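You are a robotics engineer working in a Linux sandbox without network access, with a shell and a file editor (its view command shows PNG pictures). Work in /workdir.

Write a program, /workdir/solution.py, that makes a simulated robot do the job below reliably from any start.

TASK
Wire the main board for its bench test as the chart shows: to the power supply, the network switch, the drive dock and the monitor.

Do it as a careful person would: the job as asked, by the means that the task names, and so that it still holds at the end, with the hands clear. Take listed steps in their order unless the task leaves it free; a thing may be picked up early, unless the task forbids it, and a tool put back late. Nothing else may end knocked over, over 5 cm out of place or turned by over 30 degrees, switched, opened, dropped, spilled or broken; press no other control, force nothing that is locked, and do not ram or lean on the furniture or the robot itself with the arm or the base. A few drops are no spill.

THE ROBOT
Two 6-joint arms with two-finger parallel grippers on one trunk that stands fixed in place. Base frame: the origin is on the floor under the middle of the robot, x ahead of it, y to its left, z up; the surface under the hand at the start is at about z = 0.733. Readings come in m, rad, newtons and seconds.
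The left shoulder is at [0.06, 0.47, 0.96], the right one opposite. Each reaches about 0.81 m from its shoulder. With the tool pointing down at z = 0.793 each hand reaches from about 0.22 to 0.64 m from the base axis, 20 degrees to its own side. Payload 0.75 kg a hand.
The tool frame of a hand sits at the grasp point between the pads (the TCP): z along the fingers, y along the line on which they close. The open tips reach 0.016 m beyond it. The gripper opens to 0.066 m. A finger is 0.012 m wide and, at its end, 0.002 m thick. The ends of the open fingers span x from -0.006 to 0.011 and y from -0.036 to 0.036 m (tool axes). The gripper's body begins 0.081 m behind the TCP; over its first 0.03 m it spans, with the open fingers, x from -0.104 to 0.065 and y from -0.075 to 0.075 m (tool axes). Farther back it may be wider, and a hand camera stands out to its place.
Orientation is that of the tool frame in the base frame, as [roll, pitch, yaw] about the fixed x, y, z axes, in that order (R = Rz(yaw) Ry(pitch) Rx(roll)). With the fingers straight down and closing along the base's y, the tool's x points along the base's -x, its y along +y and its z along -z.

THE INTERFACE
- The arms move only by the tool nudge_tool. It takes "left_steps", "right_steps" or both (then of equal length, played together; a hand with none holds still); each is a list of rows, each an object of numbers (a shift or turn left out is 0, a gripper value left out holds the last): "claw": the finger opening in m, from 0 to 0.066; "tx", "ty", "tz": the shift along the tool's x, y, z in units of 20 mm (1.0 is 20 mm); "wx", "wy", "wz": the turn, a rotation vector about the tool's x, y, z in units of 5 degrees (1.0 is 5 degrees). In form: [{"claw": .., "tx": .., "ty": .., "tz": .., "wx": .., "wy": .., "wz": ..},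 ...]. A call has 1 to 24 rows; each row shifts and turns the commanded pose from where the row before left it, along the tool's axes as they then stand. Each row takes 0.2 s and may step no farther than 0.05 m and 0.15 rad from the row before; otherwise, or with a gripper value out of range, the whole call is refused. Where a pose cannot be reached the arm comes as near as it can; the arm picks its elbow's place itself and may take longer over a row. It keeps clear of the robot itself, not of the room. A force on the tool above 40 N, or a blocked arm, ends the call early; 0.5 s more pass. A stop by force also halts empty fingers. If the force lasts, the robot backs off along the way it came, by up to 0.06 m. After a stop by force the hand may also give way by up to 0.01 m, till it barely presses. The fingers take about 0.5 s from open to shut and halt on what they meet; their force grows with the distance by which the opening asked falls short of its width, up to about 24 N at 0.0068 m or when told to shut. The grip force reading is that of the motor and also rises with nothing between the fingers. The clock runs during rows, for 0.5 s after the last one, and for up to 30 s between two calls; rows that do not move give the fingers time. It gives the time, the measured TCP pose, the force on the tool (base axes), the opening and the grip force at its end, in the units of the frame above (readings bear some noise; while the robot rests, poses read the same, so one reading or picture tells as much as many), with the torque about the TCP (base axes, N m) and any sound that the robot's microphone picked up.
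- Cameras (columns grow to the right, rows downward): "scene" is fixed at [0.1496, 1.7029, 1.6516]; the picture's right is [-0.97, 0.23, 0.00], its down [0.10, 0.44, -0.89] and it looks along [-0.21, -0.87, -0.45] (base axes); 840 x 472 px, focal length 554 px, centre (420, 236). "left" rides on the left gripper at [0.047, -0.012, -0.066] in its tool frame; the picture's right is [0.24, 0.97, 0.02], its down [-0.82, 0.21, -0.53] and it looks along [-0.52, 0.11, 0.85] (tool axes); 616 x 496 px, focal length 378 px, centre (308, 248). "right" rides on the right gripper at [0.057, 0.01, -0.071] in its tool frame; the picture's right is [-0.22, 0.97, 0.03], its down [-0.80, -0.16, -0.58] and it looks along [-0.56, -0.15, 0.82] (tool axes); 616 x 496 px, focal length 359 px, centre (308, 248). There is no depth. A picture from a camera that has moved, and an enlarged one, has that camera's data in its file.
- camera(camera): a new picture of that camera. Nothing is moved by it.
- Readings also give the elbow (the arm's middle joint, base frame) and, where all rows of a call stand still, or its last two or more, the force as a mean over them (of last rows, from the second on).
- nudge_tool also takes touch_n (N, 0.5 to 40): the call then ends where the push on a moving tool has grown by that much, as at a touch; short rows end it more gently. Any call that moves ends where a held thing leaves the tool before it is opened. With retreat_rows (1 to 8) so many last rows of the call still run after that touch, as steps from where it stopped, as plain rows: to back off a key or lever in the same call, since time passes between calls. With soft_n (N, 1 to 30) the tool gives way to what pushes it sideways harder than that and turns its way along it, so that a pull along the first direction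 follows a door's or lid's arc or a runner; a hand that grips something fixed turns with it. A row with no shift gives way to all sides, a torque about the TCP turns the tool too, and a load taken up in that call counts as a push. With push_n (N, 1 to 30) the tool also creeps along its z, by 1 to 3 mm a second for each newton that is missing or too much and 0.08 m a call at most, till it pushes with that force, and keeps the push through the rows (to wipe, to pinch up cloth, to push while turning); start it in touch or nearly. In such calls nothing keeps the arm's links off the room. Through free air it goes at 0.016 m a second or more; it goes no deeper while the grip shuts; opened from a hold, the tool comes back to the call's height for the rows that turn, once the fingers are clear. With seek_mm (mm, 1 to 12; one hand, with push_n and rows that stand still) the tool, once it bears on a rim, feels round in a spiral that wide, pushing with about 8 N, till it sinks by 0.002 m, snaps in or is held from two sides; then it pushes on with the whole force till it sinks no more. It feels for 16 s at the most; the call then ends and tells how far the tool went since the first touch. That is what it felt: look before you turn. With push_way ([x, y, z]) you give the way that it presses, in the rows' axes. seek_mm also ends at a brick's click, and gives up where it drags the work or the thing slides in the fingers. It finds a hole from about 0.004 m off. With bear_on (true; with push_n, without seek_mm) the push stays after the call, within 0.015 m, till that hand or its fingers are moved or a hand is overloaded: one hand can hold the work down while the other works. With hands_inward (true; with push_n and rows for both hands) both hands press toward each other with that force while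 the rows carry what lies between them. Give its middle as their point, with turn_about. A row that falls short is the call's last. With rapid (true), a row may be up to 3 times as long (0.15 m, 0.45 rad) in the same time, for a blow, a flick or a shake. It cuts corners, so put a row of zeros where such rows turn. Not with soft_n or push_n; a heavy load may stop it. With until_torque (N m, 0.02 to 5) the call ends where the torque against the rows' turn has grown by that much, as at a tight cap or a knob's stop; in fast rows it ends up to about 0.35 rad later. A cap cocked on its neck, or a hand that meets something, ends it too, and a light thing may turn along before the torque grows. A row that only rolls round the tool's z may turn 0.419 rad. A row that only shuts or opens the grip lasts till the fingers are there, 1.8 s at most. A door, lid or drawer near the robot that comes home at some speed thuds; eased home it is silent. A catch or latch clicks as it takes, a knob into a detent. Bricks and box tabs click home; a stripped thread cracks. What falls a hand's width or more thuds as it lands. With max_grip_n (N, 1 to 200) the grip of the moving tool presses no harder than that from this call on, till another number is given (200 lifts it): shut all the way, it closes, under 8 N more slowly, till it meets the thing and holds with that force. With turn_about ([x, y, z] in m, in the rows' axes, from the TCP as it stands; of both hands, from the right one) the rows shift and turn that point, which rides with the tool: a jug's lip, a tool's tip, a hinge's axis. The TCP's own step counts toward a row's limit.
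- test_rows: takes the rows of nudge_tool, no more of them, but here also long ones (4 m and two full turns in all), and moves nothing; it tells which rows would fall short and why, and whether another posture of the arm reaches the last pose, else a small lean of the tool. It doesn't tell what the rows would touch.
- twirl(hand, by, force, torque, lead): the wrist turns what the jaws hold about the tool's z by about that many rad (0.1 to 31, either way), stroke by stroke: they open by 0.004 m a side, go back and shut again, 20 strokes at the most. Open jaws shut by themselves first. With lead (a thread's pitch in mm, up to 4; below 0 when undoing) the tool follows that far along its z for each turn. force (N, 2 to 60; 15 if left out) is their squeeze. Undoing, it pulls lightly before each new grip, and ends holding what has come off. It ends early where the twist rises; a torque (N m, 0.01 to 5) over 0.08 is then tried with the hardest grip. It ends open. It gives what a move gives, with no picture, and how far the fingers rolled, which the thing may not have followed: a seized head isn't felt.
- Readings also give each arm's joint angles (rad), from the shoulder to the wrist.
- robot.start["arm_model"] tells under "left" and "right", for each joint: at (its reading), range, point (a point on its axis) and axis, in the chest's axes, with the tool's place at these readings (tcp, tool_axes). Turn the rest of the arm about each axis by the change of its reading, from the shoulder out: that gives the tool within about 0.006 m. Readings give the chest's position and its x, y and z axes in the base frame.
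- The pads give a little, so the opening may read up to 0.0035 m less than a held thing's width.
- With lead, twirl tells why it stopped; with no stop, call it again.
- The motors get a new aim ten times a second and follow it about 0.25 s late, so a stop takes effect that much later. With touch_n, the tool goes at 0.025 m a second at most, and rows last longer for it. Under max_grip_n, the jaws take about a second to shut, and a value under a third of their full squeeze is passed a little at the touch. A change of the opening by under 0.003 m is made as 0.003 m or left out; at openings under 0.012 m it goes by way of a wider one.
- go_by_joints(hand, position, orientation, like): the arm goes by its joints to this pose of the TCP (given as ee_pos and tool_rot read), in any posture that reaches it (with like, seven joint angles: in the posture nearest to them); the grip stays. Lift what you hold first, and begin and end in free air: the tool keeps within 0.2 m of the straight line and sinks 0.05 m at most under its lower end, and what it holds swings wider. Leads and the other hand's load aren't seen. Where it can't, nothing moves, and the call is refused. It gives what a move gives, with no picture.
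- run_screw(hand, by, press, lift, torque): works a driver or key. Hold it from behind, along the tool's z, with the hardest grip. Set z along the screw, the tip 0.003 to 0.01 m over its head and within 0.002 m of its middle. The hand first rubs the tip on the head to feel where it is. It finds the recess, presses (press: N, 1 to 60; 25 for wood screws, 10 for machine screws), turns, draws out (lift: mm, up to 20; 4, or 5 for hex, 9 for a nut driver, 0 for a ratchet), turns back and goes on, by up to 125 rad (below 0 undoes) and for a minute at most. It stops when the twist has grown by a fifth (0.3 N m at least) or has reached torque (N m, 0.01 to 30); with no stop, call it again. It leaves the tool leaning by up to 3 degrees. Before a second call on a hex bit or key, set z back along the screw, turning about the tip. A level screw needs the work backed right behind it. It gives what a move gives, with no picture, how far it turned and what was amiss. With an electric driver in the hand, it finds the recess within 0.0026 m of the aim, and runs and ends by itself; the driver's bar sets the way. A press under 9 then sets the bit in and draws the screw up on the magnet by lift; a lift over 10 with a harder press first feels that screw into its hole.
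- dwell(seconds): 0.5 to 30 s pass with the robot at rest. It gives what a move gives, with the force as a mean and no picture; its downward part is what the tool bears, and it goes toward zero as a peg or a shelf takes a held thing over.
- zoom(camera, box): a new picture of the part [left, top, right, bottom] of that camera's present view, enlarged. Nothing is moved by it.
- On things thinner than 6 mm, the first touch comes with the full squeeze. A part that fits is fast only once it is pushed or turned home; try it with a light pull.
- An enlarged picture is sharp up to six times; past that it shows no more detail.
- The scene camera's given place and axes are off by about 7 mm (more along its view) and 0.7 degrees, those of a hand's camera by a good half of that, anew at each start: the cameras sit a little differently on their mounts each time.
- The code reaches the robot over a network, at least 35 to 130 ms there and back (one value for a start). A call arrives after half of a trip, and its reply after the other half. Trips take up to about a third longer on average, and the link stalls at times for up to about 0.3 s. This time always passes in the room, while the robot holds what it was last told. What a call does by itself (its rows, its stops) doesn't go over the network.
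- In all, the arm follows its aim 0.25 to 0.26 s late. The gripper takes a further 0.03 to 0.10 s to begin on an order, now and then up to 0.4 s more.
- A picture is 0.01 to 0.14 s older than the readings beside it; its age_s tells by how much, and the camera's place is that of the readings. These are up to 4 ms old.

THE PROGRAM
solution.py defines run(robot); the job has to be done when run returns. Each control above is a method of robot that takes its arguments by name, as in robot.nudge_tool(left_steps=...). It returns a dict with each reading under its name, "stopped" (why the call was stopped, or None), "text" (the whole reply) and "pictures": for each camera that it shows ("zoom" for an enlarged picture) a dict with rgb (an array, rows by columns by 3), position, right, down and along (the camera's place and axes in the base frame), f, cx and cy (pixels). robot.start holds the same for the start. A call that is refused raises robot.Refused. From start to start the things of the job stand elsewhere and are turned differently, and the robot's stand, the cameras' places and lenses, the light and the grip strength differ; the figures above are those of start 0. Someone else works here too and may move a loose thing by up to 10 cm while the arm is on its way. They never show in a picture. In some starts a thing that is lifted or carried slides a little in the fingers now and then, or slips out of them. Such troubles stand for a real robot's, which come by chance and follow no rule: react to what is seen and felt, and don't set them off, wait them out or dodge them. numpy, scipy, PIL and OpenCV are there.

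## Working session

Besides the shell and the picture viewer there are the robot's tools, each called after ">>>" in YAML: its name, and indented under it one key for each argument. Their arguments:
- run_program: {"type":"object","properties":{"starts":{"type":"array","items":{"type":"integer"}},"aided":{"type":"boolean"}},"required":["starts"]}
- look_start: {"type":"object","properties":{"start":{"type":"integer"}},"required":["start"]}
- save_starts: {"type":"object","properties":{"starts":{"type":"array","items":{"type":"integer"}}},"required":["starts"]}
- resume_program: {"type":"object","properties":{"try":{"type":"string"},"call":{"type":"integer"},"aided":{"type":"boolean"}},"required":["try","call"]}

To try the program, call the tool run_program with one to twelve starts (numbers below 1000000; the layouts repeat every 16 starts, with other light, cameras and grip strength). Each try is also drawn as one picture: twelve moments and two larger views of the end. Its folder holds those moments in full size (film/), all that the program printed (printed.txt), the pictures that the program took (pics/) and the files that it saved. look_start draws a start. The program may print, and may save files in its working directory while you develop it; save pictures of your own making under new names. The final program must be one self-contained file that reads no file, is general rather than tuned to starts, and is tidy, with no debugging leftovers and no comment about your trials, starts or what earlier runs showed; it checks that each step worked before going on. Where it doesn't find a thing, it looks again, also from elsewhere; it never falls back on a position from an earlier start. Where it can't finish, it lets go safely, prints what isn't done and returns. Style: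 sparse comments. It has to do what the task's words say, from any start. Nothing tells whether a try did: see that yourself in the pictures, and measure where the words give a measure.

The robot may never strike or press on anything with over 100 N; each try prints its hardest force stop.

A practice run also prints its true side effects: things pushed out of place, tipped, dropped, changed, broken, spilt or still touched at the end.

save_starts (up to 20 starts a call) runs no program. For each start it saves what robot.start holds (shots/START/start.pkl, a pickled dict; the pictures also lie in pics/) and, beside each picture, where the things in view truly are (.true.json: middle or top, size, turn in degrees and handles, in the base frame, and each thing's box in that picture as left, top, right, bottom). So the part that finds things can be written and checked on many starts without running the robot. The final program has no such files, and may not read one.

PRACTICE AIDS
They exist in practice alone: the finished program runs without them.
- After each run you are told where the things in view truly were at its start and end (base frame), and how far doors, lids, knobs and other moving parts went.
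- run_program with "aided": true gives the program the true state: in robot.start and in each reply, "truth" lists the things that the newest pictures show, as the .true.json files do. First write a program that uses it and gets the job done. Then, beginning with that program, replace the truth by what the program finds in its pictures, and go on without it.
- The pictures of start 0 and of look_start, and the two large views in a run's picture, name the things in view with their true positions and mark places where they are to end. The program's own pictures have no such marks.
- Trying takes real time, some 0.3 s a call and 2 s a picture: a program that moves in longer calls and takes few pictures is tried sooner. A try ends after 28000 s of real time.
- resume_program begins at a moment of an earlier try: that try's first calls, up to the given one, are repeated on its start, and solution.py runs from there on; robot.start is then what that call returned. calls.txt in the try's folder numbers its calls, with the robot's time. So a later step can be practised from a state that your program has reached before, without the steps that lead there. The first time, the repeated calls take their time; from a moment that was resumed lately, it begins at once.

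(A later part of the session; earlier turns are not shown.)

```bash
cd /workdir && cat > dev/n.sh <<'E'
#!/bin/bash
# brief notes: only the last of each run of line/f/pull/lying lines
tr -s ' ' < /workdir/runs/$1/notes.txt | sed 's/np.float64//g; s/\[ /[/g; s/ \]/]/g' | awk '{k=$2; if((k=="f"||k=="line"||k=="pull"||k=="lying")){ if(k!=pk&&p!="")print p" x"n; if(k!=pk)n=0; n++; p=$0; pk=k; next} if(p!="")print p" x"n; p="";pk=""; print}' | cut -c1-${2:-170}
E
chmod +x dev/n.sh; dev/n.sh 013_start0
```

```text
36 yellow [(4.18, '(518 59 742.0 h7.1)'), (3.62, '(540 86 741.9 h-9.6)')]
36 blue [(3.69, '(435 -33 740.4 h-28.1)'), (3.05, '(430 -133 740.2 h-26.5)'), (0.05, '(569 72 741.5 h-172.5)')]
36 red [(4.1, '(422 231 741.5 h-1.6)'), (4.92, '(463 169 741.2 h27.4)')]
36 white [(0.69, '(481 -392 741.7 h-17.6)'), (0.62, '(519 -299 741.6 h-2.2)'), (0.03, '(615 472 741.8 h-94.1)')]
36 ===== switch yellow
38 yellow [(0.55, '(541 85 741.6 h-9.5)'), (0.4, '(518 58 741.8 h7.8)')]
38 plan (541 85 741.6 h-9.5) left cost 0.96 pitch 30.00 open 26.61 
44 lying 1.00 [0. -0.2 -0. -0.3 -0. -0.1] x2
46 width -1.01
48 in hand 0.81 [-0.3 -0. 0.1 -0.2 0.1 0.]
57 line 0.81 16 [-4.1 0.4 -0.2 -0.2 0.1 -0.3] x3
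81 f 12 [-19 11 4] 0.81 18 [-3. -0.3 0.3 -1.1 0.3] dev [12.3 -4.6 1.4] slip 0.16 x12
82 ! heard: snap
85 f 15 [-23 14 4] 0.89 18 [-0.4 -0.3 0.3 -0.9 0.2] dev [12.1 -4.8 1.3] slip 0.20 x2
88 ===== board yellow
91 yellow [(0.52, '(522 58 741.6 h16.5)')]
91 plan (522 58 741.6 h16.5) right cost 5.33 pitch 40.00 open 31.11 
100 lying 0.56 [2.7 0.7 -0.2 0.4 -2.9 -0.2] x2
102 width -0.81
104 in hand 0.66 [-2.5 0.7 1.4 0.2 0.1 2.1]
107 hold 3.05 [14.65 81.94 14.07] [0.56 1.04 0.97 1.05 0.82 -1.52]
125 pressing 19.87 1.80 [-2.2 1.7 0.3 -0.1 -0.7 -0.4] [-9.3 5.7 25.3]
131 line 0.62 15 [-3.7 0.6 -0. 0. -0.1 0.2] x3
159 f 20 [-18 -12 3] 0.57 14 [-3.9 1.3 1.3 -1.9 0.5] dev [1.6 1.7 -0.2] slip -0.78 x14
160 ! heard: snap
169 f 23 [-19 -11 2] 0.53 15 [-0.5 2.1 4.6 -12.2 3.6] dev [5. 2.6 -0.1] slip 1.04 x5
174 ===== board blue
177 blue [(0.5, '(444 -34 740.2 h-18.1)'), (0.18, '(430 -133 740.6 h-27.1)')]
177 plan (444 -34 740.2 h-18.1) right cost 0.00 pitch 20.00 open 28.56 
183 lying 0.96 [0.3 0.3 -0.2 0.3 0.9 0.2] x2
186 width -0.96
188 in hand 0.84 [0.2 0.1 -0.4 0.1 0.5 0.2]
191 hold 3.80 [14.63 81.95 13.46] [0.66 0.96 1.04 0.58 0.59 -0.82]
210 pressing 19.24 1.74 [-1.6 1.8 -0.4 -0.1 -0.6 -0.1] [-4.4 2.8 26.4]
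216 line 0.72 11 [-3.7 -0.5 -0.1 -0.4 -0.3 0.] x3
242 f 16 [-22 -11 3] 0.40 12 [-7.7 -0.2 2.7 -10.2 -2.] dev [11. 1.9 3.3] slip -3.37 x13
242 SETBACK the plug met the rim of its socket
257 blue [(0.52, '(478 -127 739.9 h-27.5)'), (0.51, '(450 -170 739.8 h-38.3)')]
257 plan (478 -127 739.9 h-27.5) right cost 0.00 pitch 20.00 open 28.56 
264 lying 1.00 [-0.7 0.3 0.5 -0.7 0.8 0.1] x2
266 width -0.96
268 in hand 0.94 [0.5 0. -0.3 -0.3 -0.1 0.1]
271 hold 3.80 [14.63 81.94 13.46] [0.65 0.97 1.03 0.58 0.6 -0.82]
289 pressing 19.72 1.58 [-1.9 1.4 -0.1 -0.2 -0.5 -0.2] [-3.1 2.5 31.1]
295 line 0.70 11 [-4.3 -0.1 -0.9 0.1 -0. 0.3] x3
321 f 18 [-26 -13 4] 0.49 12 [-5.4 -0.2 3.6 -13.5 -1.3] dev [3.9 1.5 1.2] slip -4.40 x13
322 ! heard: snap
333 f 25 [-21 -5 -3] 0.46 13 [-5.4 -0.2 5.1 -17.8 -0.6] dev [4.9 3.9 0.8] slip -6.46 x6
334 ! stops so far: 1, the hardest at 40 N | stopped in row 1 (right hand): the force on the tool passed its limit at 40 N (the readings are from after the stop); the com
335 ! stops so far: 1, the hardest at 40 N
336 ! stops so far: 1, the hardest at 40 N
337 ! stops so far: 1, the hardest at 40 N
338 ! stops so far: 1, the hardest at 40 N
339 ! stops so far: 1, the hardest at 40 N
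339 ===== dock blue
340 ! stops so far: 1, the hardest at 40 N
341 ! stops so far: 1, the hardest at 40 N
342 blue [(0.51, '(452 -175 740.1 h-30.9)')]
342 plan (452 -175 740.1 h-30.9) right cost 0.00 pitch 20.00 open 28.56 
343 ! stops so far: 1, the hardest at 40 N
344 ! stops so far: 1, the hardest at 40 N
345 ! stops so far: 1, the hardest at 40 N
346 lying 0.95 [2. -0.4 0.4 -1.4 -0.6 -0.2] x1
347 ! stops so far: 1, the hardest at 40 N
348 ! stops so far: 1, the hardest at 40 N
349 lying 0.97 [-0.4 0.3 0.2 0.8 0.2 0.2] x1
350 ! stops so far: 1, the hardest at 40 N
351 ! stops so far: 1, the hardest at 40 N
351 width -0.96
352 ! stops so far: 1, the hardest at 40 N
353 in hand 0.77 [0.1 0.1 0.1 -0.5 1.3 0.]
354 ! stops so far: 1, the hardest at 40 N
355 ! stops so far: 1, the hardest at 40 N
357 ! stops so far: 1, the hardest at 40 N
358 line 0.86 7 [-25. 0.7 -1.6 0.7 -1. -0.4] x1
359 ! stops so far: 1, the hardest at 40 N
360 line 0.87 11 [-9.5 0.6 -0.8 0. -0.2 0.2] x1
361 ! stops so far: 1, the hardest at 40 N
362 line 0.87 11 [-3.6 0.1 -0.5 -0.2 0. -0.4] x1
363 ! stops so far: 1, the hardest at 40 N
364 f 1 [-6 -1 2] 0.86 14 [-9.8 0.4 -1.3 0.4 0.3] dev [-0. 0.1 -0.] slip 0.02 x1
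365 ! stops so far: 1, the hardest at 40 N
366 f 1 [-10 -3 3] 0.86 13 [-7.4 -0. -0.2 -3.9 0.1] dev [0.2 0.3 0.] slip 0.05 x1
367 ! stops so far: 1, the hardest at 40 N
368 f 4 [-11 -3 2] 0.87 13 [-6.7 0.1 -0.2 -3.7 -0.1] dev [0.1 0.2 0.] slip 0.06 x1
369 ! stops so far: 1, the hardest at 40 N
370 f 4 [-10 -3 1] 0.86 13 [-6.4 0.1 -0.2 -3.9 0.2] dev [2.2 0.8 -0.3] slip 0.10 x1
371 ! stops so far: 1, the hardest at 40 N
372 f 5 [-12 -2 2] 0.86 13 [-6.3 0. -0.2 -3.9 0.7] dev [4.1 1.8 -0.7] slip 0.11 x1
373 ! stops so far: 1, the hardest at 40 N
374 f 5 [-9 -4 -1] 0.86 13 [-6.4 0. -0.2 -4.1 0.7] dev [6.8 2.5 -1.] slip 0.07 x1
375 ! stops so far: 1, the hardest at 40 N
376 f 6 [-11 -2 -1] 0.86 14 [-6.3 -0.3 -0.2 -4. 2.7] dev [8.7 6.5 -3.] slip 0.06 x1
377 ! stops so far: 1, the hardest at 40 N
378 f 7 [-10 -2 -1] 0.87 14 [-6.2 -0.4 -0.2 -4.1 3.] dev [11.2 10.7 -5.4] slip 0.02 x1
379 ! stops so far: 1, the hardest at 40 N
380 f 8 [-10 -4 0] 0.83 14 [-6. -0.5 -0.2 -4.3 3.6] dev [13.9 15.6 -8.1] slip 0.10 x1
381 ! stops so far: 1, the hardest at 40 N
382 f 10 [-16 -7 2] 0.88 14 [-5.6 0.1 -0. -4. 0.3] dev [14.3 15.9 -8.4] slip 0.01 x1
383 ! stops so far: 1, the hardest at 40 N
384 f 12 [-17 -6 4] 0.81 14 [-4.8 0.2 -0. -4. -0.2] dev [14.3 16.2 -8.4] slip 0.01 x1
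385 ! stops so far: 1, the hardest at 40 N
386 f 14 [-24 -10 5] 0.80 14 [-4.7 0.2 -0. -4. -0.3] dev [14.4 16.3 -8.4] slip 0.01 x1
387 ! stops so far: 1, the hardest at 40 N
388 f 16 [-26 -11 4] 0.80 14 [-4.3 0.3 -0.1 -3.8 -0.4] dev [14.5 16.5 -8.4] slip -0.07 x1
389 ! heard: snap | stops so far: 1, the hardest at 40 N
390 f 16 [-19 -7 -3] 0.84 14 [-1.3 0.2 0.1 -4.2 -0.2] dev [14.4 17.5 -8.4] slip 0.06 x1
391 ! stops so far: 1, the hardest at 40 N
392 f 18 [-22 -9 0] 0.85 14 [-0.4 0.2 0.2 -4.1 -0.2] dev [14.7 18. -8.4] slip 0.07 x1
393 ! stops so far: 1, the hardest at 40 N
394 ! stops so far: 1, the hardest at 40 N
395 ! stops so far: 1, the hardest at 40 N
395 ===== supply red
396 ! stops so far: 1, the hardest at 40 N
397 ! stops so far: 1, the hardest at 40 N
398 ! stops so far: 1, the hardest at 40 N
399 ! stops so far: 1, the hardest at 40 N
400 red [(0.55, '(465 168 741.3 h28.5)'), (0.55, '(421 231 741.2 h-1.6)')]
400 plan (421 231 741.2 h-1.6) left cost 0.84 pitch 25.00 open 23.68 
401 ! stops so far: 1, the hardest at 40 N
402 ! stops so far: 1, the hardest at 40 N
403 ! stops so far: 1, the hardest at 40 N
404 lying 0.80 [-0.5 0.6 0.1 -0. -2.8 -0.6] x1
405 ! stops so far: 1, the hardest at 40 N
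406 ! stops so far: 1, the hardest at 40 N
407 ! stops so far: 1, the hardest at 40 N
408 ! stops so far: 1, the hardest at 40 N
409 lying 1.00 [0.6 0.2 0.5 -0. -1.3 0.2] x1
410 ! stops so far: 1, the hardest at 40 N
411 ! stops so far: 1, the hardest at 40 N
412 ! stops so far: 1, the hardest at 40 N
413 ! stops so far: 1, the hardest at 40 N
414 lying 1.00 [0.2 0.1 -0. -0. -1.3 0.] x1
415 ! stops so far: 1, the hardest at 40 N
416 ! stops so far: 1, the hardest at 40 N
417 ! stops so far: 1, the hardest at 40 N
417 short [3.4 -2.1 4. -1.2 -0.7 1.4] [1.1 -1.1 2.2]
418 ! stops so far: 1, the hardest at 40 N
418 width -1.48
419 ! stops so far: 1, the hardest at 40 N
420 in hand 0.75 [0.5 -0.4 -0.2 0.2 -1.1 -1.5]
421 ! stops so far: 1, the hardest at 40 N
422 ! stops so far: 1, the hardest at 40 N
424 ! stops so far: 1, the hardest at 40 N
425 line 0.71 7 [-22.6 -8.4 3.8 -2.6 -0.5 1.6] x1
426 ! stops so far: 1, the hardest at 40 N
427 line 0.74 12 [-6.1 -6.7 1.8 -1.9 -1.1 -1.1] x1
428 ! stops so far: 1, the hardest at 40 N
429 line 0.76 12 [-3.9 -7.2 0.9 -2.1 0.2 0.3] x1
430 ! stops so far: 1, the hardest at 40 N
431 line 0.74 14 [-3. -6.5 1. -2.2 0.1 0.6] x1
432 ! stops so far: 1, the hardest at 40 N
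433 line 0.74 11 [-4.2 -5. -0.6 -1.8 0.6 0.8] x1
434 ! stops so far: 1, the hardest at 40 N
435 line 0.70 14 [-5.3 -5.1 8.6 -2.3 -0.5 0.7] x1
436 ! stops so far: 1, the hardest at 40 N
437 line 0.74 11 [-3.6 -4.5 -1. -1.6 0.6 0.8] x1
438 ! stops so far: 1, the hardest at 40 N
439 line 0.69 14 [-4.2 -4. 8. -2. -0.6 1.2] x1
440 ! stops so far: 1, the hardest at 40 N
441 line 0.76 12 [-3.5 -3.8 -1.1 -1.7 0.1 0.9] x1
441 SETBACK the plug could not be lined up
442 ! stops so far: 1, the hardest at 40 N
443 ! stops so far: 1, the hardest at 40 N
444 ! stops so far: 1, the hardest at 40 N
445 ! stops so far: 1, the hardest at 40 N
446 ! stops so far: 1, the hardest at 40 N
447 ! stops so far: 1, the hardest at 40 N
448 ! stops so far: 1, the hardest at 40 N
449 ! stops so far: 1, the hardest at 40 N
450 ! stops so far: 1, the hardest at 40 N
451 ! stops so far: 1, the hardest at 40 N
452 ! stops so far: 1, the hardest at 40 N
453 ! stops so far: 1, the hardest at 40 N
454 red [(0.55, '(440 307 741.3 h-4.2)')]
454 plan (440 307 741.3 h-4.2) left cost 1.71 pitch 15.00 open 23.68 
455 ! stops so far: 1, the hardest at 40 N
456 ! stops so far: 1, the hardest at 40 N
457 ! stops so far: 1, the hardest at 40 N
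458 lying 1.00 [-0.3 0.7 0.5 0. -1.1 -0.2] x1
459 ! stops so far: 1, the hardest at 40 N
460 ! stops so far: 1, the hardest at 40 N
461 ! stops so far: 1, the hardest at 40 N
462 ! stops so far: 1, the hardest at 40 N
463 lying 1.00 [0.3 0.1 -0.1 0. -0.9 0.1] x1
464 ! stops so far: 1, the hardest at 40 N
465 ! stops so far: 1, the hardest at 40 N
466 ! stops so far: 1, the hardest at 40 N
467 ! stops so far: 1, the hardest at 40 N
467 width -1.38
468 ! stops so far: 1, the hardest at 40 N
469 in hand 0.75 [0.3 -0.1 0. -0.1 -1.8 -0.7]
470 ! stops so far: 1, the hardest at 40 N
471 ! stops so far: 1, the hardest at 40 N
473 ! stops so far: 1, the hardest at 40 N
475 ! stops so far: 1, the hardest at 40 N
476 line 0.91 6 [-27.3 -6.6 1.9 -2.2 -0.1 1.] x1
477 ! stops so far: 1, the hardest at 40 N
478 line 0.92 0 [-10.4 0.2 1.8 -0.4 0.2 -0.] x1
479 ! stops so far: 1, the hardest at 40 N
480 line 0.91 0 [-4.4 -1. 1.1 -0.3 -0.1 0.1] x1
481 ! stops so far: 1, the hardest at 40 N
482 line 0.90 6 [-2.5 0.6 -0. 0.2 0.5 0.5] x1
483 ! stops so far: 1, the hardest at 40 N
484 f 2 [-7 1 3] 0.89 0 [-10.8 -7.2 0.1 0.9 0.6] dev [0. 0. 0.] slip -0.03 x1
485 ! stops so far: 1, the hardest at 40 N
486 f 2 [-4 1 3] 0.88 6 [-7.5 -0. 0.1 0.4 -0.3] dev [-0.4 -0.6 0.3] slip -0.15 x1
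487 ! stops so far: 1, the hardest at 40 N
488 f 2 [-12 2 3] 0.82 8 [-5.6 -0.3 0.3 1.4 0.2] dev [-0. -0.5 0.3] slip -0.41 x1
489 ! stops so far: 1, the hardest at 40 N
490 f 4 [-15 4 4] 0.81 8 [-4.4 -0.2 0.4 1.4 0.2] dev [-0. -0.5 0.3] slip -0.39 x1
491 ! stops so far: 1, the hardest at 40 N
492 f 6 [-18 4 6] 0.92 9 [-3.1 -0.2 0.3 0.6 0.3] dev [0. -0.5 0.3] slip -0.19 x1
493 ! stops so far: 1, the hardest at 40 N
494 f 8 [-20 4 6] 0.84 9 [-3.1 -0.1 0.4 1.5 -1.3] dev [0.2 -0.6 0.3] slip -0.55 x1
495 ! stops so far: 1, the hardest at 40 N
496 f 8 [-20 4 4] 0.86 10 [-2. -0.2 -0.1 -0.6 -0.] dev [2.2 -0.9 0.5] slip 0.10 x1
497 ! stops so far: 1, the hardest at 40 N
498 f 10 [-19 3 2] 0.87 10 [-2.1 -0.1 0.1 0.1 0.2] dev [3.2 -1.3 0.5] slip -0.04 x1
499 ! stops so far: 1, the hardest at 40 N
500 f 8 [-11 2 -3] 0.79 10 [-1.9 -0.3 0.3 0.5 -0.3] dev [8.1 -3.1 1.2] slip -0.34 x1
501 ! stops so far: 1, the hardest at 40 N
502 f 7 [-13 2 -3] 0.82 0 [4.6 -0.1 0.3 0.1 0.3] dev [8.1 -3.1 1.2] slip -0.25 x1
503 ! stops so far: 1, the hardest at 40 N
504 f 8 [-13 4 -1] 0.85 0 [7.4 -3. 0.4 1.7 1.3] dev [8.1 -3.1 1.2] slip -0.43 x1
505 ! stops so far: 1, the hardest at 40 N
506 f 7 [-13 1 -2] 0.80 0 [12.2 -1.9 0.4 0.4 0.2] dev [8.1 -3.1 1.2] slip -0.18 x1
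507 ! stops so far: 1, the hardest at 40 N
508 f 7 [-14 3 0] 0.77 0 [14.9 -2. 0.1 0.5 -0.6] dev [8.1 -3.1 1.2] slip -0.13 x1
509 ! stops so far: 1, the hardest at 40 N
510 f 6 [-15 2 -1] 0.77 0 [18.6 -2. 0.1 0.8 -0.3] dev [8.1 -3.1 1.2] slip -0.16 x1
511 ! stops so far: 1, the hardest at 40 N
512 f 7 [-14 2 0] 0.79 0 [21.6 -1.9 0.4 1.2 -0.] dev [8.1 -3.1 1.2] slip -0.41 x1
513 ! stops so far: 1, the hardest at 40 N
514 f 6 [-15 3 0] 0.80 0 [25. -2. 0.3 0.5 0.] dev [8.1 -3.1 1.2] slip -0.13 x1
515 ! stops so far: 1, the hardest at 40 N
516 f 6 [-13 2 -2] 0.85 0 [28.3 -1. 0.5 0.8 -1.2] dev [8.1 -3.1 1.2] slip -0.17 x1
517 ! stops so far: 1, the hardest at 40 N
518 f 7 [-13 3 -1] 0.81 0 [30.5 -3.5 0.4 1.9 2.3] dev [8.1 -3.1 1.2] slip -0.56 x1
519 ! stops so far: 1, the hardest at 40 N
520 f 7 [-15 2 -2] 0.77 0 [34.3 -2.3 0.4 0.4 -0.9] dev [8.1 -3.1 1.2] slip -0.07 x1
521 ! stops so far: 1, the hardest at 40 N
522 f 6 [-14 2 -1] 0.78 0 [38.2 -1.9 0.2 -0. -0.2] dev [8.1 -3.1 1.2] slip 0.05 x1
523 ! stops so far: 1, the hardest at 40 N
524 f 7 [-14 3 -1] 0.77 0 [40.2 -3.7 0.5 1.9 1.1] dev [8.1 -3.1 1.2] slip -0.41 x1
525 ! stops so far: 1, the hardest at 40 N
526 f 6 [-15 2 -1] 0.81 0 [44.5 -2.4 -0. 0.3 0.] dev [8.1 -3.1 1.2] slip -0.04 x1
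527 ! stops so far: 1, the hardest at 40 N
528 f 6 [-14 2 -2] 0.76 0 [46.7 -1.9 0.4 1.5 -1.3] dev [8.1 -3.1 1.2] slip -0.47 x1
529 ! stops so far: 1, the hardest at 40 N
530 f 6 [-15 3 0] 0.75 0 [50.2 -2.9 0.6 1.2 1.2] dev [8.1 -3.1 1.2] slip -0.36 x1
531 ! stops so far: 1, the hardest at 40 N
532 f 6 [-13 2 0] 0.78 0 [53.6 -1.6 0.3 0.5 -0.9] dev [8.1 -3.1 1.2] slip -0.04 x1
533 ! stops so far: 1, the hardest at 40 N
534 f 9 [-19 4 3] 0.83 0 [54. -1.8 0.3 1.2 2.4] dev [8.1 -3.1 1.2] slip -0.09 x1
535 ! stops so far: 1, the hardest at 40 N
536 f 12 [-9 1 4] 0.77 0 [54. -1.6 0.1 0.5 -0.5] dev [8.1 -3.1 1.2] slip -0.20 x1
537 ! stops so far: 1, the hardest at 40 N
538 f 14 [-11 3 4] 0.85 0 [54.4 -1.8 0.1 0.2 2.9] dev [8.1 -3.1 1.2] slip -0.33 x1
539 ! stops so far: 1, the hardest at 40 N
540 f 16 [-22 3 1] 0.76 0 [55.5 -1.6 -0.2 -0.8 -1.] dev [8.1 -3.1 1.2] slip -0.09 x1
541 ! heard: snap | stops so far: 1, the hardest at 40 N
542 f 17 [-29 5 -1] 0.75 0 [57.2 -2. -0.5 -1.5 -0.1] dev [8.1 -3.1 1.2] slip 0.07 x1
543 ! stops so far: 1, the hardest at 40 N
544 f 20 [-34 6 1] 0.79 0 [56.8 -1.8 -0.3 -1. -0.3] dev [8.1 -3.1 1.2] slip -0.37 x1
545 ! stops so far: 1, the hardest at 40 N
546 ! stops so far: 1, the hardest at 40 N
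547 ! stops so far: 1, the hardest at 40 N
547 ===== board red
548 ! stops so far: 1, the hardest at 40 N
549 ! stops so far: 1, the hardest at 40 N
550 red [(0.55, '(477 152 741.4 h-25.6)')]
550 plan (477 152 741.4 h-25.6) left cost 6.04 pitch 40.00 open 23.68 
551 ! stops so far: 1, the hardest at 40 N
552 ! stops so far: 1, the hardest at 40 N
553 ! stops so far: 1, the hardest at 40 N
554 lying 0.82 [-1. 0.6 0.3 -0. 0.2 -0.2] x1
555 ! stops so far: 1, the hardest at 40 N
556 ! stops so far: 1, the hardest at 40 N
557 ! stops so far: 1, the hardest at 40 N
558 ! stops so far: 1, the hardest at 40 N
559 lying 0.99 [0.2 0.1 -0.4 0. 0.3 0.2] x1
560 ! stops so far: 1, the hardest at 40 N
561 ! stops so far: 1, the hardest at 40 N
< truncated lines 285-610 >
...f 8 [2 -9 -5] 0.47 10 [-11.3 -7. 3.4 1.5 -0.3] dev [0.1 -0.2 0.] slip -1.36 x1
869 ! stops so far: 1, the hardest at 40 N
870 f 9 [-9 6 -4] 0.42 9 [-12.5 -7.3 4.7 3. -0.5] dev [-0.2 -0.3 0.] slip -2.60 x1
870 SETBACK the plug met the rim of its socket
871 ! stops so far: 1, the hardest at 40 N
872 ! stops so far: 1, the hardest at 40 N
873 ! stops so far: 1, the hardest at 40 N
874 ! stops so far: 1, the hardest at 40 N
875 ! stops so far: 1, the hardest at 40 N
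876 ! stops so far: 1, the hardest at 40 N
877 ! stops so far: 1, the hardest at 40 N
878 ! stops so far: 1, the hardest at 40 N
879 ! stops so far: 1, the hardest at 40 N
880 ! stops so far: 1, the hardest at 40 N
881 ! stops so far: 1, the hardest at 40 N
882 ! stops so far: 1, the hardest at 40 N
883 ! stops so far: 1, the hardest at 40 N
884 ! stops so far: 1, the hardest at 40 N
885 ! stops so far: 1, the hardest at 40 N
886 red [(0.55, '(448 -17 741.2 h-41.6)')]
886 plan (448 -17 741.2 h-41.6) left cost 5.52 pitch 35.00 open 23.68 
887 ! stops so far: 1, the hardest at 40 N
888 ! stops so far: 1, the hardest at 40 N
889 ! stops so far: 1, the hardest at 40 N
890 ! stops so far: 1, the hardest at 40 N
891 lying 1.00 [-1. 0.5 0.3 0. 5.1 1.6] x1
892 ! stops so far: 1, the hardest at 40 N
893 ! stops so far: 1, the hardest at 40 N
894 ! stops so far: 1, the hardest at 40 N
895 ! stops so far: 1, the hardest at 40 N
896 lying 1.00 [-0.3 0.1 -0. 0. 0.5 0.] x1
897 ! stops so far: 1, the hardest at 40 N
898 ! stops so far: 1, the hardest at 40 N
899 ! stops so far: 1, the hardest at 40 N
900 ! stops so far: 1, the hardest at 40 N
900 width -1.48
901 ! stops so far: 1, the hardest at 40 N
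902 in hand 0.58 [-0.2 -0.1 0.2 0.2 -0.3 -0.4]
903 ! stops so far: 1, the hardest at 40 N
904 ! stops so far: 1, the hardest at 40 N
905 hold 2.94 [14.63 27.3 14.57] [0.46 1. 1.17 1.41 0.83 -1.93]
906 ! stops so far: 1, the hardest at 40 N
907 ! stops so far: 1, the hardest at 40 N
908 ! stops so far: 1, the hardest at 40 N
909 ! stops so far: 1, the hardest at 40 N
910 ! stops so far: 1, the hardest at 40 N
911 ! stops so far: 1, the hardest at 40 N
912 ! stops so far: 1, the hardest at 40 N
913 ! stops so far: 1, the hardest at 40 N
914 ! stops so far: 1, the hardest at 40 N
915 ! stops so far: 1, the hardest at 40 N
916 ! stops so far: 1, the hardest at 40 N
917 ! stops so far: 1, the hardest at 40 N
918 ! stops so far: 1, the hardest at 40 N
919 ! stops so far: 1, the hardest at 40 N
920 ! stops so far: 1, the hardest at 40 N
921 ! stops so far: 1, the hardest at 40 N
922 ! stops so far: 1, the hardest at 40 N
922 pressing 19.82 1.87 [-3. -2.1 -0.8 0.5 -0.7 1.1] [-0.9 -0.8 28.]
923 ! stops so far: 1, the hardest at 40 N
924 line 0.57 7 [-24.5 -1.5 0.3 0.8 0.9 -1.2] x1
925 ! stops so far: 1, the hardest at 40 N
926 line 0.62 9 [-10. -1.4 2.1 0.2 0.2 0.3] x1
927 ! stops so far: 1, the hardest at 40 N
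928 line 0.65 10 [-2.9 -5.3 4.3 0.2 0.3 -1.] x1
929 ! stops so far: 1, the hardest at 40 N
930 line 0.59 10 [-1.2 -6.4 4.6 -0.7 0.2 -0.5] x1
931 ! stops so far: 1, the hardest at 40 N
932 line 0.59 10 [-1.6 -7.7 5.4 -1.2 -0.1 -0.4] x1
933 ! stops so far: 1, the hardest at 40 N
934 line 0.59 10 [-1.3 -6.6 5.5 -1.2 -0.2 -0.3] x1
935 ! stops so far: 1, the hardest at 40 N
936 line 0.63 10 [-1.8 -2.4 6.3 -0.3 -0.5 -0.1] x1
937 ! stops so far: 1, the hardest at 40 N
938 line 0.68 9 [-4.4 -2.8 1.2 -1. 1. 0.7] x1
939 ! stops so far: 1, the hardest at 40 N
940 line 0.60 10 [-1.5 -3.7 3.6 -0.5 -1.2 -0.8] x1
940 SETBACK the plug could not be lined up
941 ! stops so far: 1, the hardest at 40 N
942 ! stops so far: 1, the hardest at 40 N
943 ! stops so far: 1, the hardest at 40 N
944 ! stops so far: 1, the hardest at 40 N
945 ! stops so far: 1, the hardest at 40 N
946 ! stops so far: 1, the hardest at 40 N
947 ! stops so far: 1, the hardest at 40 N
948 ! stops so far: 1, the hardest at 40 N
949 ! stops so far: 1, the hardest at 40 N
950 ! stops so far: 1, the hardest at 40 N
951 ! stops so far: 1, the hardest at 40 N
952 ! stops so far: 1, the hardest at 40 N
952 ===== monitor white
953 ! stops so far: 1, the hardest at 40 N
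954 ! stops so far: 1, the hardest at 40 N
955 ! stops so far: 1, the hardest at 40 N
956 white []
957 ! stops so far: 1, the hardest at 40 N
958 ! stops so far: 1, the hardest at 40 N
959 white []
960 ! stops so far: 1, the hardest at 40 N
961 ! stops so far: 1, the hardest at 40 N
962 white []
963 ! stops so far: 1, the hardest at 40 N
964 ! stops so far: 1, the hardest at 40 N
965 white [(0.55, '(520 -300 741.8 h-1.7)')]
965 plan (520 -300 741.8 h-1.7) right cost 2.43 pitch 20.00 open 36.96 
966 ! stops so far: 1, the hardest at 40 N
967 ! stops so far: 1, the hardest at 40 N
968 ! stops so far: 1, the hardest at 40 N
969 ! stops so far: 1, the hardest at 40 N
970 lying 1.00 [0.5 -0.5 0.2 0.3 0.6 0.1] x1
971 ! stops so far: 1, the hardest at 40 N
972 lying 1.00 [0.2 -0. 0.2 -0.1 0.1 -0.] x1
973 ! stops so far: 1, the hardest at 40 N
974 ! stops so far: 1, the hardest at 40 N
975 ! stops so far: 1, the hardest at 40 N
975 width -0.96
976 ! stops so far: 1, the hardest at 40 N
977 in hand 0.86 [2. 0.7 0.5 -0.3 0.7 2.2]
978 ! stops so far: 1, the hardest at 40 N
979 ! stops so far: 1, the hardest at 40 N
981 ! stops so far: 1, the hardest at 40 N
982 line 0.82 9 [-26.1 -0.5 -0.7 0.1 0.1 -0.3] x1
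983 ! stops so far: 1, the hardest at 40 N
984 line 0.85 11 [-9.8 1. 0.2 0. -0.3 0.] x1
985 ! stops so far: 1, the hardest at 40 N
986 line 0.82 14 [-4.8 0.6 0.2 0.1 -0. 0.1] x1
987 ! stops so far: 1, the hardest at 40 N
988 f -0 [-6 -1 1] 0.82 16 [-10.2 -0.1 0.1 -0.3 0.1] dev [-0. -0.1 -0.] slip 0.06 x1
989 ! stops so far: 1, the hardest at 40 N
990 f 0 [-9 -1 4] 0.83 17 [-7.6 0.2 0.2 -0.6 -0.1] dev [-0. -0.3 -0.] slip 0.08 x1
991 ! stops so far: 1, the hardest at 40 N
992 f 2 [-11 -2 6] 0.82 16 [-6.7 0.4 0.2 -0.7 -0.2] dev [0.2 0. -0.] slip 0.05 x1
993 ! stops so far: 1, the hardest at 40 N
994 f 4 [-13 -2 6] 0.84 16 [-5.2 0.3 0.1 -1.2 -0.9] dev [0.2 -0. 0.] slip -0.00 x1
995 ! stops so far: 1, the hardest at 40 N
996 f 6 [-17 -4 7] 0.82 16 [-4.3 0.3 0.1 -2.4 -1.3] dev [0.2 0.3 0.] slip 0.14 x1
997 ! stops so far: 1, the hardest at 40 N
998 f 6 [-14 -2 4] 0.87 16 [-4.2 0.2 0.1 -2.7 -0.8] dev [2.5 0.5 -0.1] slip 0.09 x1
999 ! stops so far: 1, the hardest at 40 N
1000 f 8 [-18 -3 6] 0.83 16 [-4. 0.3 0. -2.4 -1.8] dev [3. 0.5 0.] slip 0.07 x1
1001 ! stops so far: 1, the hardest at 40 N
1002 f 10 [-18 -3 7] 0.86 16 [-3.6 0.3 -0. -2.4 -1.7] dev [3. 0.6 0.] slip 0.06 x1
1003 ! heard: snap | stops so far: 1, the hardest at 40 N
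1004 f 10 [-15 -3 1] 0.81 16 [-1.1 0.3 0.1 -2.7 -1.8] dev [2.6 0.3 0.] slip -0.04 x1
1005 ! stops so far: 1, the hardest at 40 N
1006 f 12 [-21 -3 5] 0.79 16 [-0.2 0.2 0.1 -2.4 -1.5] dev [3. 0.5 0.] slip 0.03 x1
1007 ! stops so far: 1, the hardest at 40 N
1008 ! stops so far: 1, the hardest at 40 N
1009 ! stops so far: 1, the hardest at 40 N
1009 ===== board white
1010 ! stops so far: 1, the hardest at 40 N
1011 ! stops so far: 1, the hardest at 40 N
1012 ! stops so far: 1, the hardest at 40 N
1013 white [(0.03, '(485 -398 741.7 h14.8)')]
1014 ! stops so far: 1, the hardest at 40 N
1015 ! stops so far: 1, the hardest at 40 N
1016 white []
1017 ! stops so far: 1, the hardest at 40 N
1018 ! stops so far: 1, the hardest at 40 N
1019 white []
1020 ! stops so far: 1, the hardest at 40 N
1021 ! stops so far: 1, the hardest at 40 N
1022 white []
1023 ! stops so far: 1, the hardest at 40 N
1024 ! stops so far: 1, the hardest at 40 N
1025 white []
1026 ! stops so far: 1, the hardest at 40 N
1027 ! stops so far: 1, the hardest at 40 N
1028 white []
1029 ! stops so far: 1, the hardest at 40 N
1030 white []
1031 ! stops so far: 1, the hardest at 40 N
1032 white []
1033 ! stops so far: 1, the hardest at 40 N
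1034 ! stops so far: 1, the hardest at 40 N
1035 ! stops so far: 1, the hardest at 40 N
1036 white []
1037 ! stops so far: 1, the hardest at 40 N
1038 white []
1038 SETBACK no loose plug was found
1039 ! stops so far: 1, the hardest at 40 N
1040 ! stops so far: 1, the hardest at 40 N
1041 ! stops so far: 1, the hardest at 40 N
1042 ! stops so far: 1, the hardest at 40 N
1043 white []
1044 ! stops so far: 1, the hardest at 40 N
1045 white []
1046 ! stops so far: 1, the hardest at 40 N
1047 white []
1048 ! stops so far: 1, the hardest at 40 N
1049 white []
1050 ! stops so far: 1, the hardest at 40 N
1051 white []
1052 ! stops so far: 1, the hardest at 40 N
1053 white []
1054 ! stops so far: 1, the hardest at 40 N
1055 white []
1056 ! stops so far: 1, the hardest at 40 N
1057 white []
1058 ! stops so far: 1, the hardest at 40 N
1059 ! stops so far: 1, the hardest at 40 N
1060 white []
1061 ! stops so far: 1, the hardest at 40 N
1062 white []
1062 SETBACK no loose plug was found
1063 ! stops so far: 1, the hardest at 40 N
1064 ! stops so far: 1, the hardest at 40 N
1065 ! stops so far: 1, the hardest at 40 N
1066 ! stops so far: 1, the hardest at 40 N
1067 white []
1068 ! stops so far: 1, the hardest at 40 N
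1069 white []
1070 ! stops so far: 1, the hardest at 40 N
1071 white []
1072 ! stops so far: 1, the hardest at 40 N
1073 white []
1074 ! stops so far: 1, the hardest at 40 N
1075 white []
1076 ! stops so far: 1, the hardest at 40 N
1077 white []
1078 ! stops so far: 1, the hardest at 40 N
1079 white []
1080 ! stops so far: 1, the hardest at 40 N
1081 white []
1082 ! stops so far: 1, the hardest at 40 N
1083 ! stops so far: 1, the hardest at 40 N
1084 white []
1085 ! stops so far: 1, the hardest at 40 N
1086 white []
1086 SETBACK no loose plug was found
1087 ! stops so far: 1, the hardest at 40 N
1088 ! stops so far: 1, the hardest at 40 N
1089 ! stops so far: 1, the hardest at 40 N
1090 ! stops so far: 1, the hardest at 40 N
1091 white [(0.14, '(483 -393 741.7 h14.8)')]
1091 plan (483 -393 741.7 h14.8) right cost 0.13 pitch 15.00 open 32.46 
1092 ! stops so far: 1, the hardest at 40 N
1093 ! stops so far: 1, the hardest at 40 N
1094 ! stops so far: 1, the hardest at 40 N
1095 lying 0.87 [0.7 -0.6 0.3 0.1 0.6 0.1] x1
1096 ! stops so far: 1, the hardest at 40 N
1097 ! stops so far: 1, the hardest at 40 N
1098 ! stops so far: 1, the hardest at 40 N
1099 lying 0.85 [2.4 -1.7 -0.4 0.3 0.3 0.4] x1
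1100 ! stops so far: 1, the hardest at 40 N
1101 ! stops so far: 1, the hardest at 40 N
1101 width -1.16
1102 ! stops so far: 1, the hardest at 40 N
1103 in hand 0.80 [1.9 0.1 -0. 0.1 0.2 0.3]
1104 ! stops so far: 1, the hardest at 40 N
1105 ! stops so far: 1, the hardest at 40 N
1106 hold 4.93 [14.63 27.31 14.57] [0.66 1.06 1.05 1.52 0.43 -1.73]
1107 ! stops so far: 1, the hardest at 40 N
1108 ! stops so far: 1, the hardest at 40 N
1109 ! stops so far: 1, the hardest at 40 N
1110 ! stops so far: 1, the hardest at 40 N
1111 ! stops so far: 1, the hardest at 40 N
1112 ! stops so far: 1, the hardest at 40 N
1113 ! stops so far: 1, the hardest at 40 N
1114 ! stops so far: 1, the hardest at 40 N
1115 ! stops so far: 1, the hardest at 40 N
1116 ! stops so far: 1, the hardest at 40 N
1117 ! stops so far: 1, the hardest at 40 N
1118 ! stops so far: 1, the hardest at 40 N
1119 ! stops so far: 1, the hardest at 40 N
1120 ! stops so far: 1, the hardest at 40 N
1121 ! stops so far: 1, the hardest at 40 N
1122 ! stops so far: 1, the hardest at 40 N
1123 ! stops so far: 1, the hardest at 40 N
1124 ! stops so far: 1, the hardest at 40 N
1125 ! stops so far: 1, the hardest at 40 N
1125 pressing 17.35 1.52 [-4.5 -5.1 5.3 0.5 -0.9 0.4] [0.4 0. 12.6]
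1126 ! stops so far: 1, the hardest at 40 N
1127 line 0.73 0 [-26.6 2.1 1.3 0.2 -0.6 0.] x1
1128 ! stops so far: 1, the hardest at 40 N
1129 line 0.72 0 [-13.5 -0.6 -2.2 -0.4 0.5 -0.5] x1
1130 ! stops so far: 1, the hardest at 40 N
1131 line 0.67 0 [-5.1 -1.7 -0.7 0.3 -1.6 -0.2] x1
1132 ! stops so far: 1, the hardest at 40 N
1133 line 0.69 0 [-4. -1.8 -1.8 -0.3 0.7 -0.5] x1
1134 ! stops so far: 1, the hardest at 40 N
1135 line 0.79 0 [-4.9 -1.4 -3.5 -0.3 2.3 -0.4] x1
1136 ! stops so far: 1, the hardest at 40 N
1137 line 0.68 0 [-4.1 -1.4 -1.9 -0.2 -1.1 -0.4] x1
1138 ! stops so far: 1, the hardest at 40 N
1139 line 0.84 0 [-2.2 -1.5 -1.5 0.5 1.8 -0.2] x1
1140 ! stops so far: 1, the hardest at 40 N
1141 line 0.64 0 [-3.4 -1. -0.1 -0.4 -1.5 -0.5] x1
1142 ! stops so far: 1, the hardest at 40 N
1143 line 0.68 0 [-2.1 -1.3 -1.2 -0.4 1. -0.4] x1
1143 SETBACK the plug could not be lined up
1144 ! stops so far: 1, the hardest at 40 N
1145 ! stops so far: 1, the hardest at 40 N
1146 ! stops so far: 1, the hardest at 40 N
1147 ! stops so far: 1, the hardest at 40 N
1148 ! stops so far: 1, the hardest at 40 N
1149 ! stops so far: 1, the hardest at 40 N
1150 ! stops so far: 1, the hardest at 40 N
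1151 ! stops so far: 1, the hardest at 40 N
1152 ! stops so far: 1, the hardest at 40 N
1153 ! stops so far: 1, the hardest at 40 N
1154 ! stops so far: 1, the hardest at 40 N
1155 ! stops so far: 1, the hardest at 40 N
1156 ! stops so far: 1, the hardest at 40 N
1157 ! stops so far: 1, the hardest at 40 N
1158 ! stops so far: 1, the hardest at 40 N
1159 white [(0.33, '(474 -165 740.6 h12.8)')]
1159 plan (474 -165 740.6 h12.8) right cost 0.00 pitch 20.00 open 32.46 
1160 ! stops so far: 1, the hardest at 40 N
1161 ! stops so far: 1, the hardest at 40 N
1162 ! stops so far: 1, the hardest at 40 N
1163 lying 1.00 [0.1 -0.2 1.2 5.1 4. 0.3] x1
1164 ! stops so far: 1, the hardest at 40 N
1165 ! stops so far: 1, the hardest at 40 N
1166 ! stops so far: 1, the hardest at 40 N
1167 ! heard: pop | stops so far: 1, the hardest at 40 N
1168 lying 0.84 [0.9 -0.7 -0.4 -0.1 3.3 -0.9] x1
1169 ! stops so far: 1, the hardest at 40 N
1170 ! stops so far: 1, the hardest at 40 N
1171 ! stops so far: 1, the hardest at 40 N
1171 short [5.4 2. 7.2 0.5 -1.1 0.5] [3.7 0.9 16.1]
1171 SETBACK the fingers did not get down beside the plug
1172 ! stops so far: 1, the hardest at 40 N
1173 ! stops so far: 1, the hardest at 40 N
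1174 ! stops so far: 1, the hardest at 40 N
1175 ! stops so far: 1, the hardest at 40 N
1176 ! stops so far: 1, the hardest at 40 N
1177 white [(0.31, '(476 -163 741.3 h14.2)'), (0.07, '(471 -218 743.2 h-90.7)')]
1177 plan (476 -163 741.3 h14.2) right cost 0.00 pitch 20.00 open 32.46 
1178 ! stops so far: 1, the hardest at 40 N
1179 ! stops so far: 1, the hardest at 40 N
1180 ! stops so far: 1, the hardest at 40 N
1181 lying 0.84 [0.5 -0.5 0.5 2. 3.6 0.1] x1
1182 ! stops so far: 1, the hardest at 40 N
1183 ! stops so far: 1, the hardest at 40 N
1184 ! stops so far: 1, the hardest at 40 N
1185 ! stops so far: 1, the hardest at 40 N
1186 lying 0.63 [8.7 -0.1 -3.3 3.6 5.9 -0.7] x1
1187 ! stops so far: 1, the hardest at 40 N
1188 ! stops so far: 1, the hardest at 40 N
1189 lying 0.14 [-0.4 -1. 3.2 18.1 3. 1.7] x1
1189 SETBACK the plug is no longer where it was seen
1190 ! stops so far: 1, the hardest at 40 N
1191 ! stops so far: 1, the hardest at 40 N
1192 ! stops so far: 1, the hardest at 40 N
1193 ! stops so far: 1, the hardest at 40 N
1193 PLUGGED 6
1193 cpu 54.91
```

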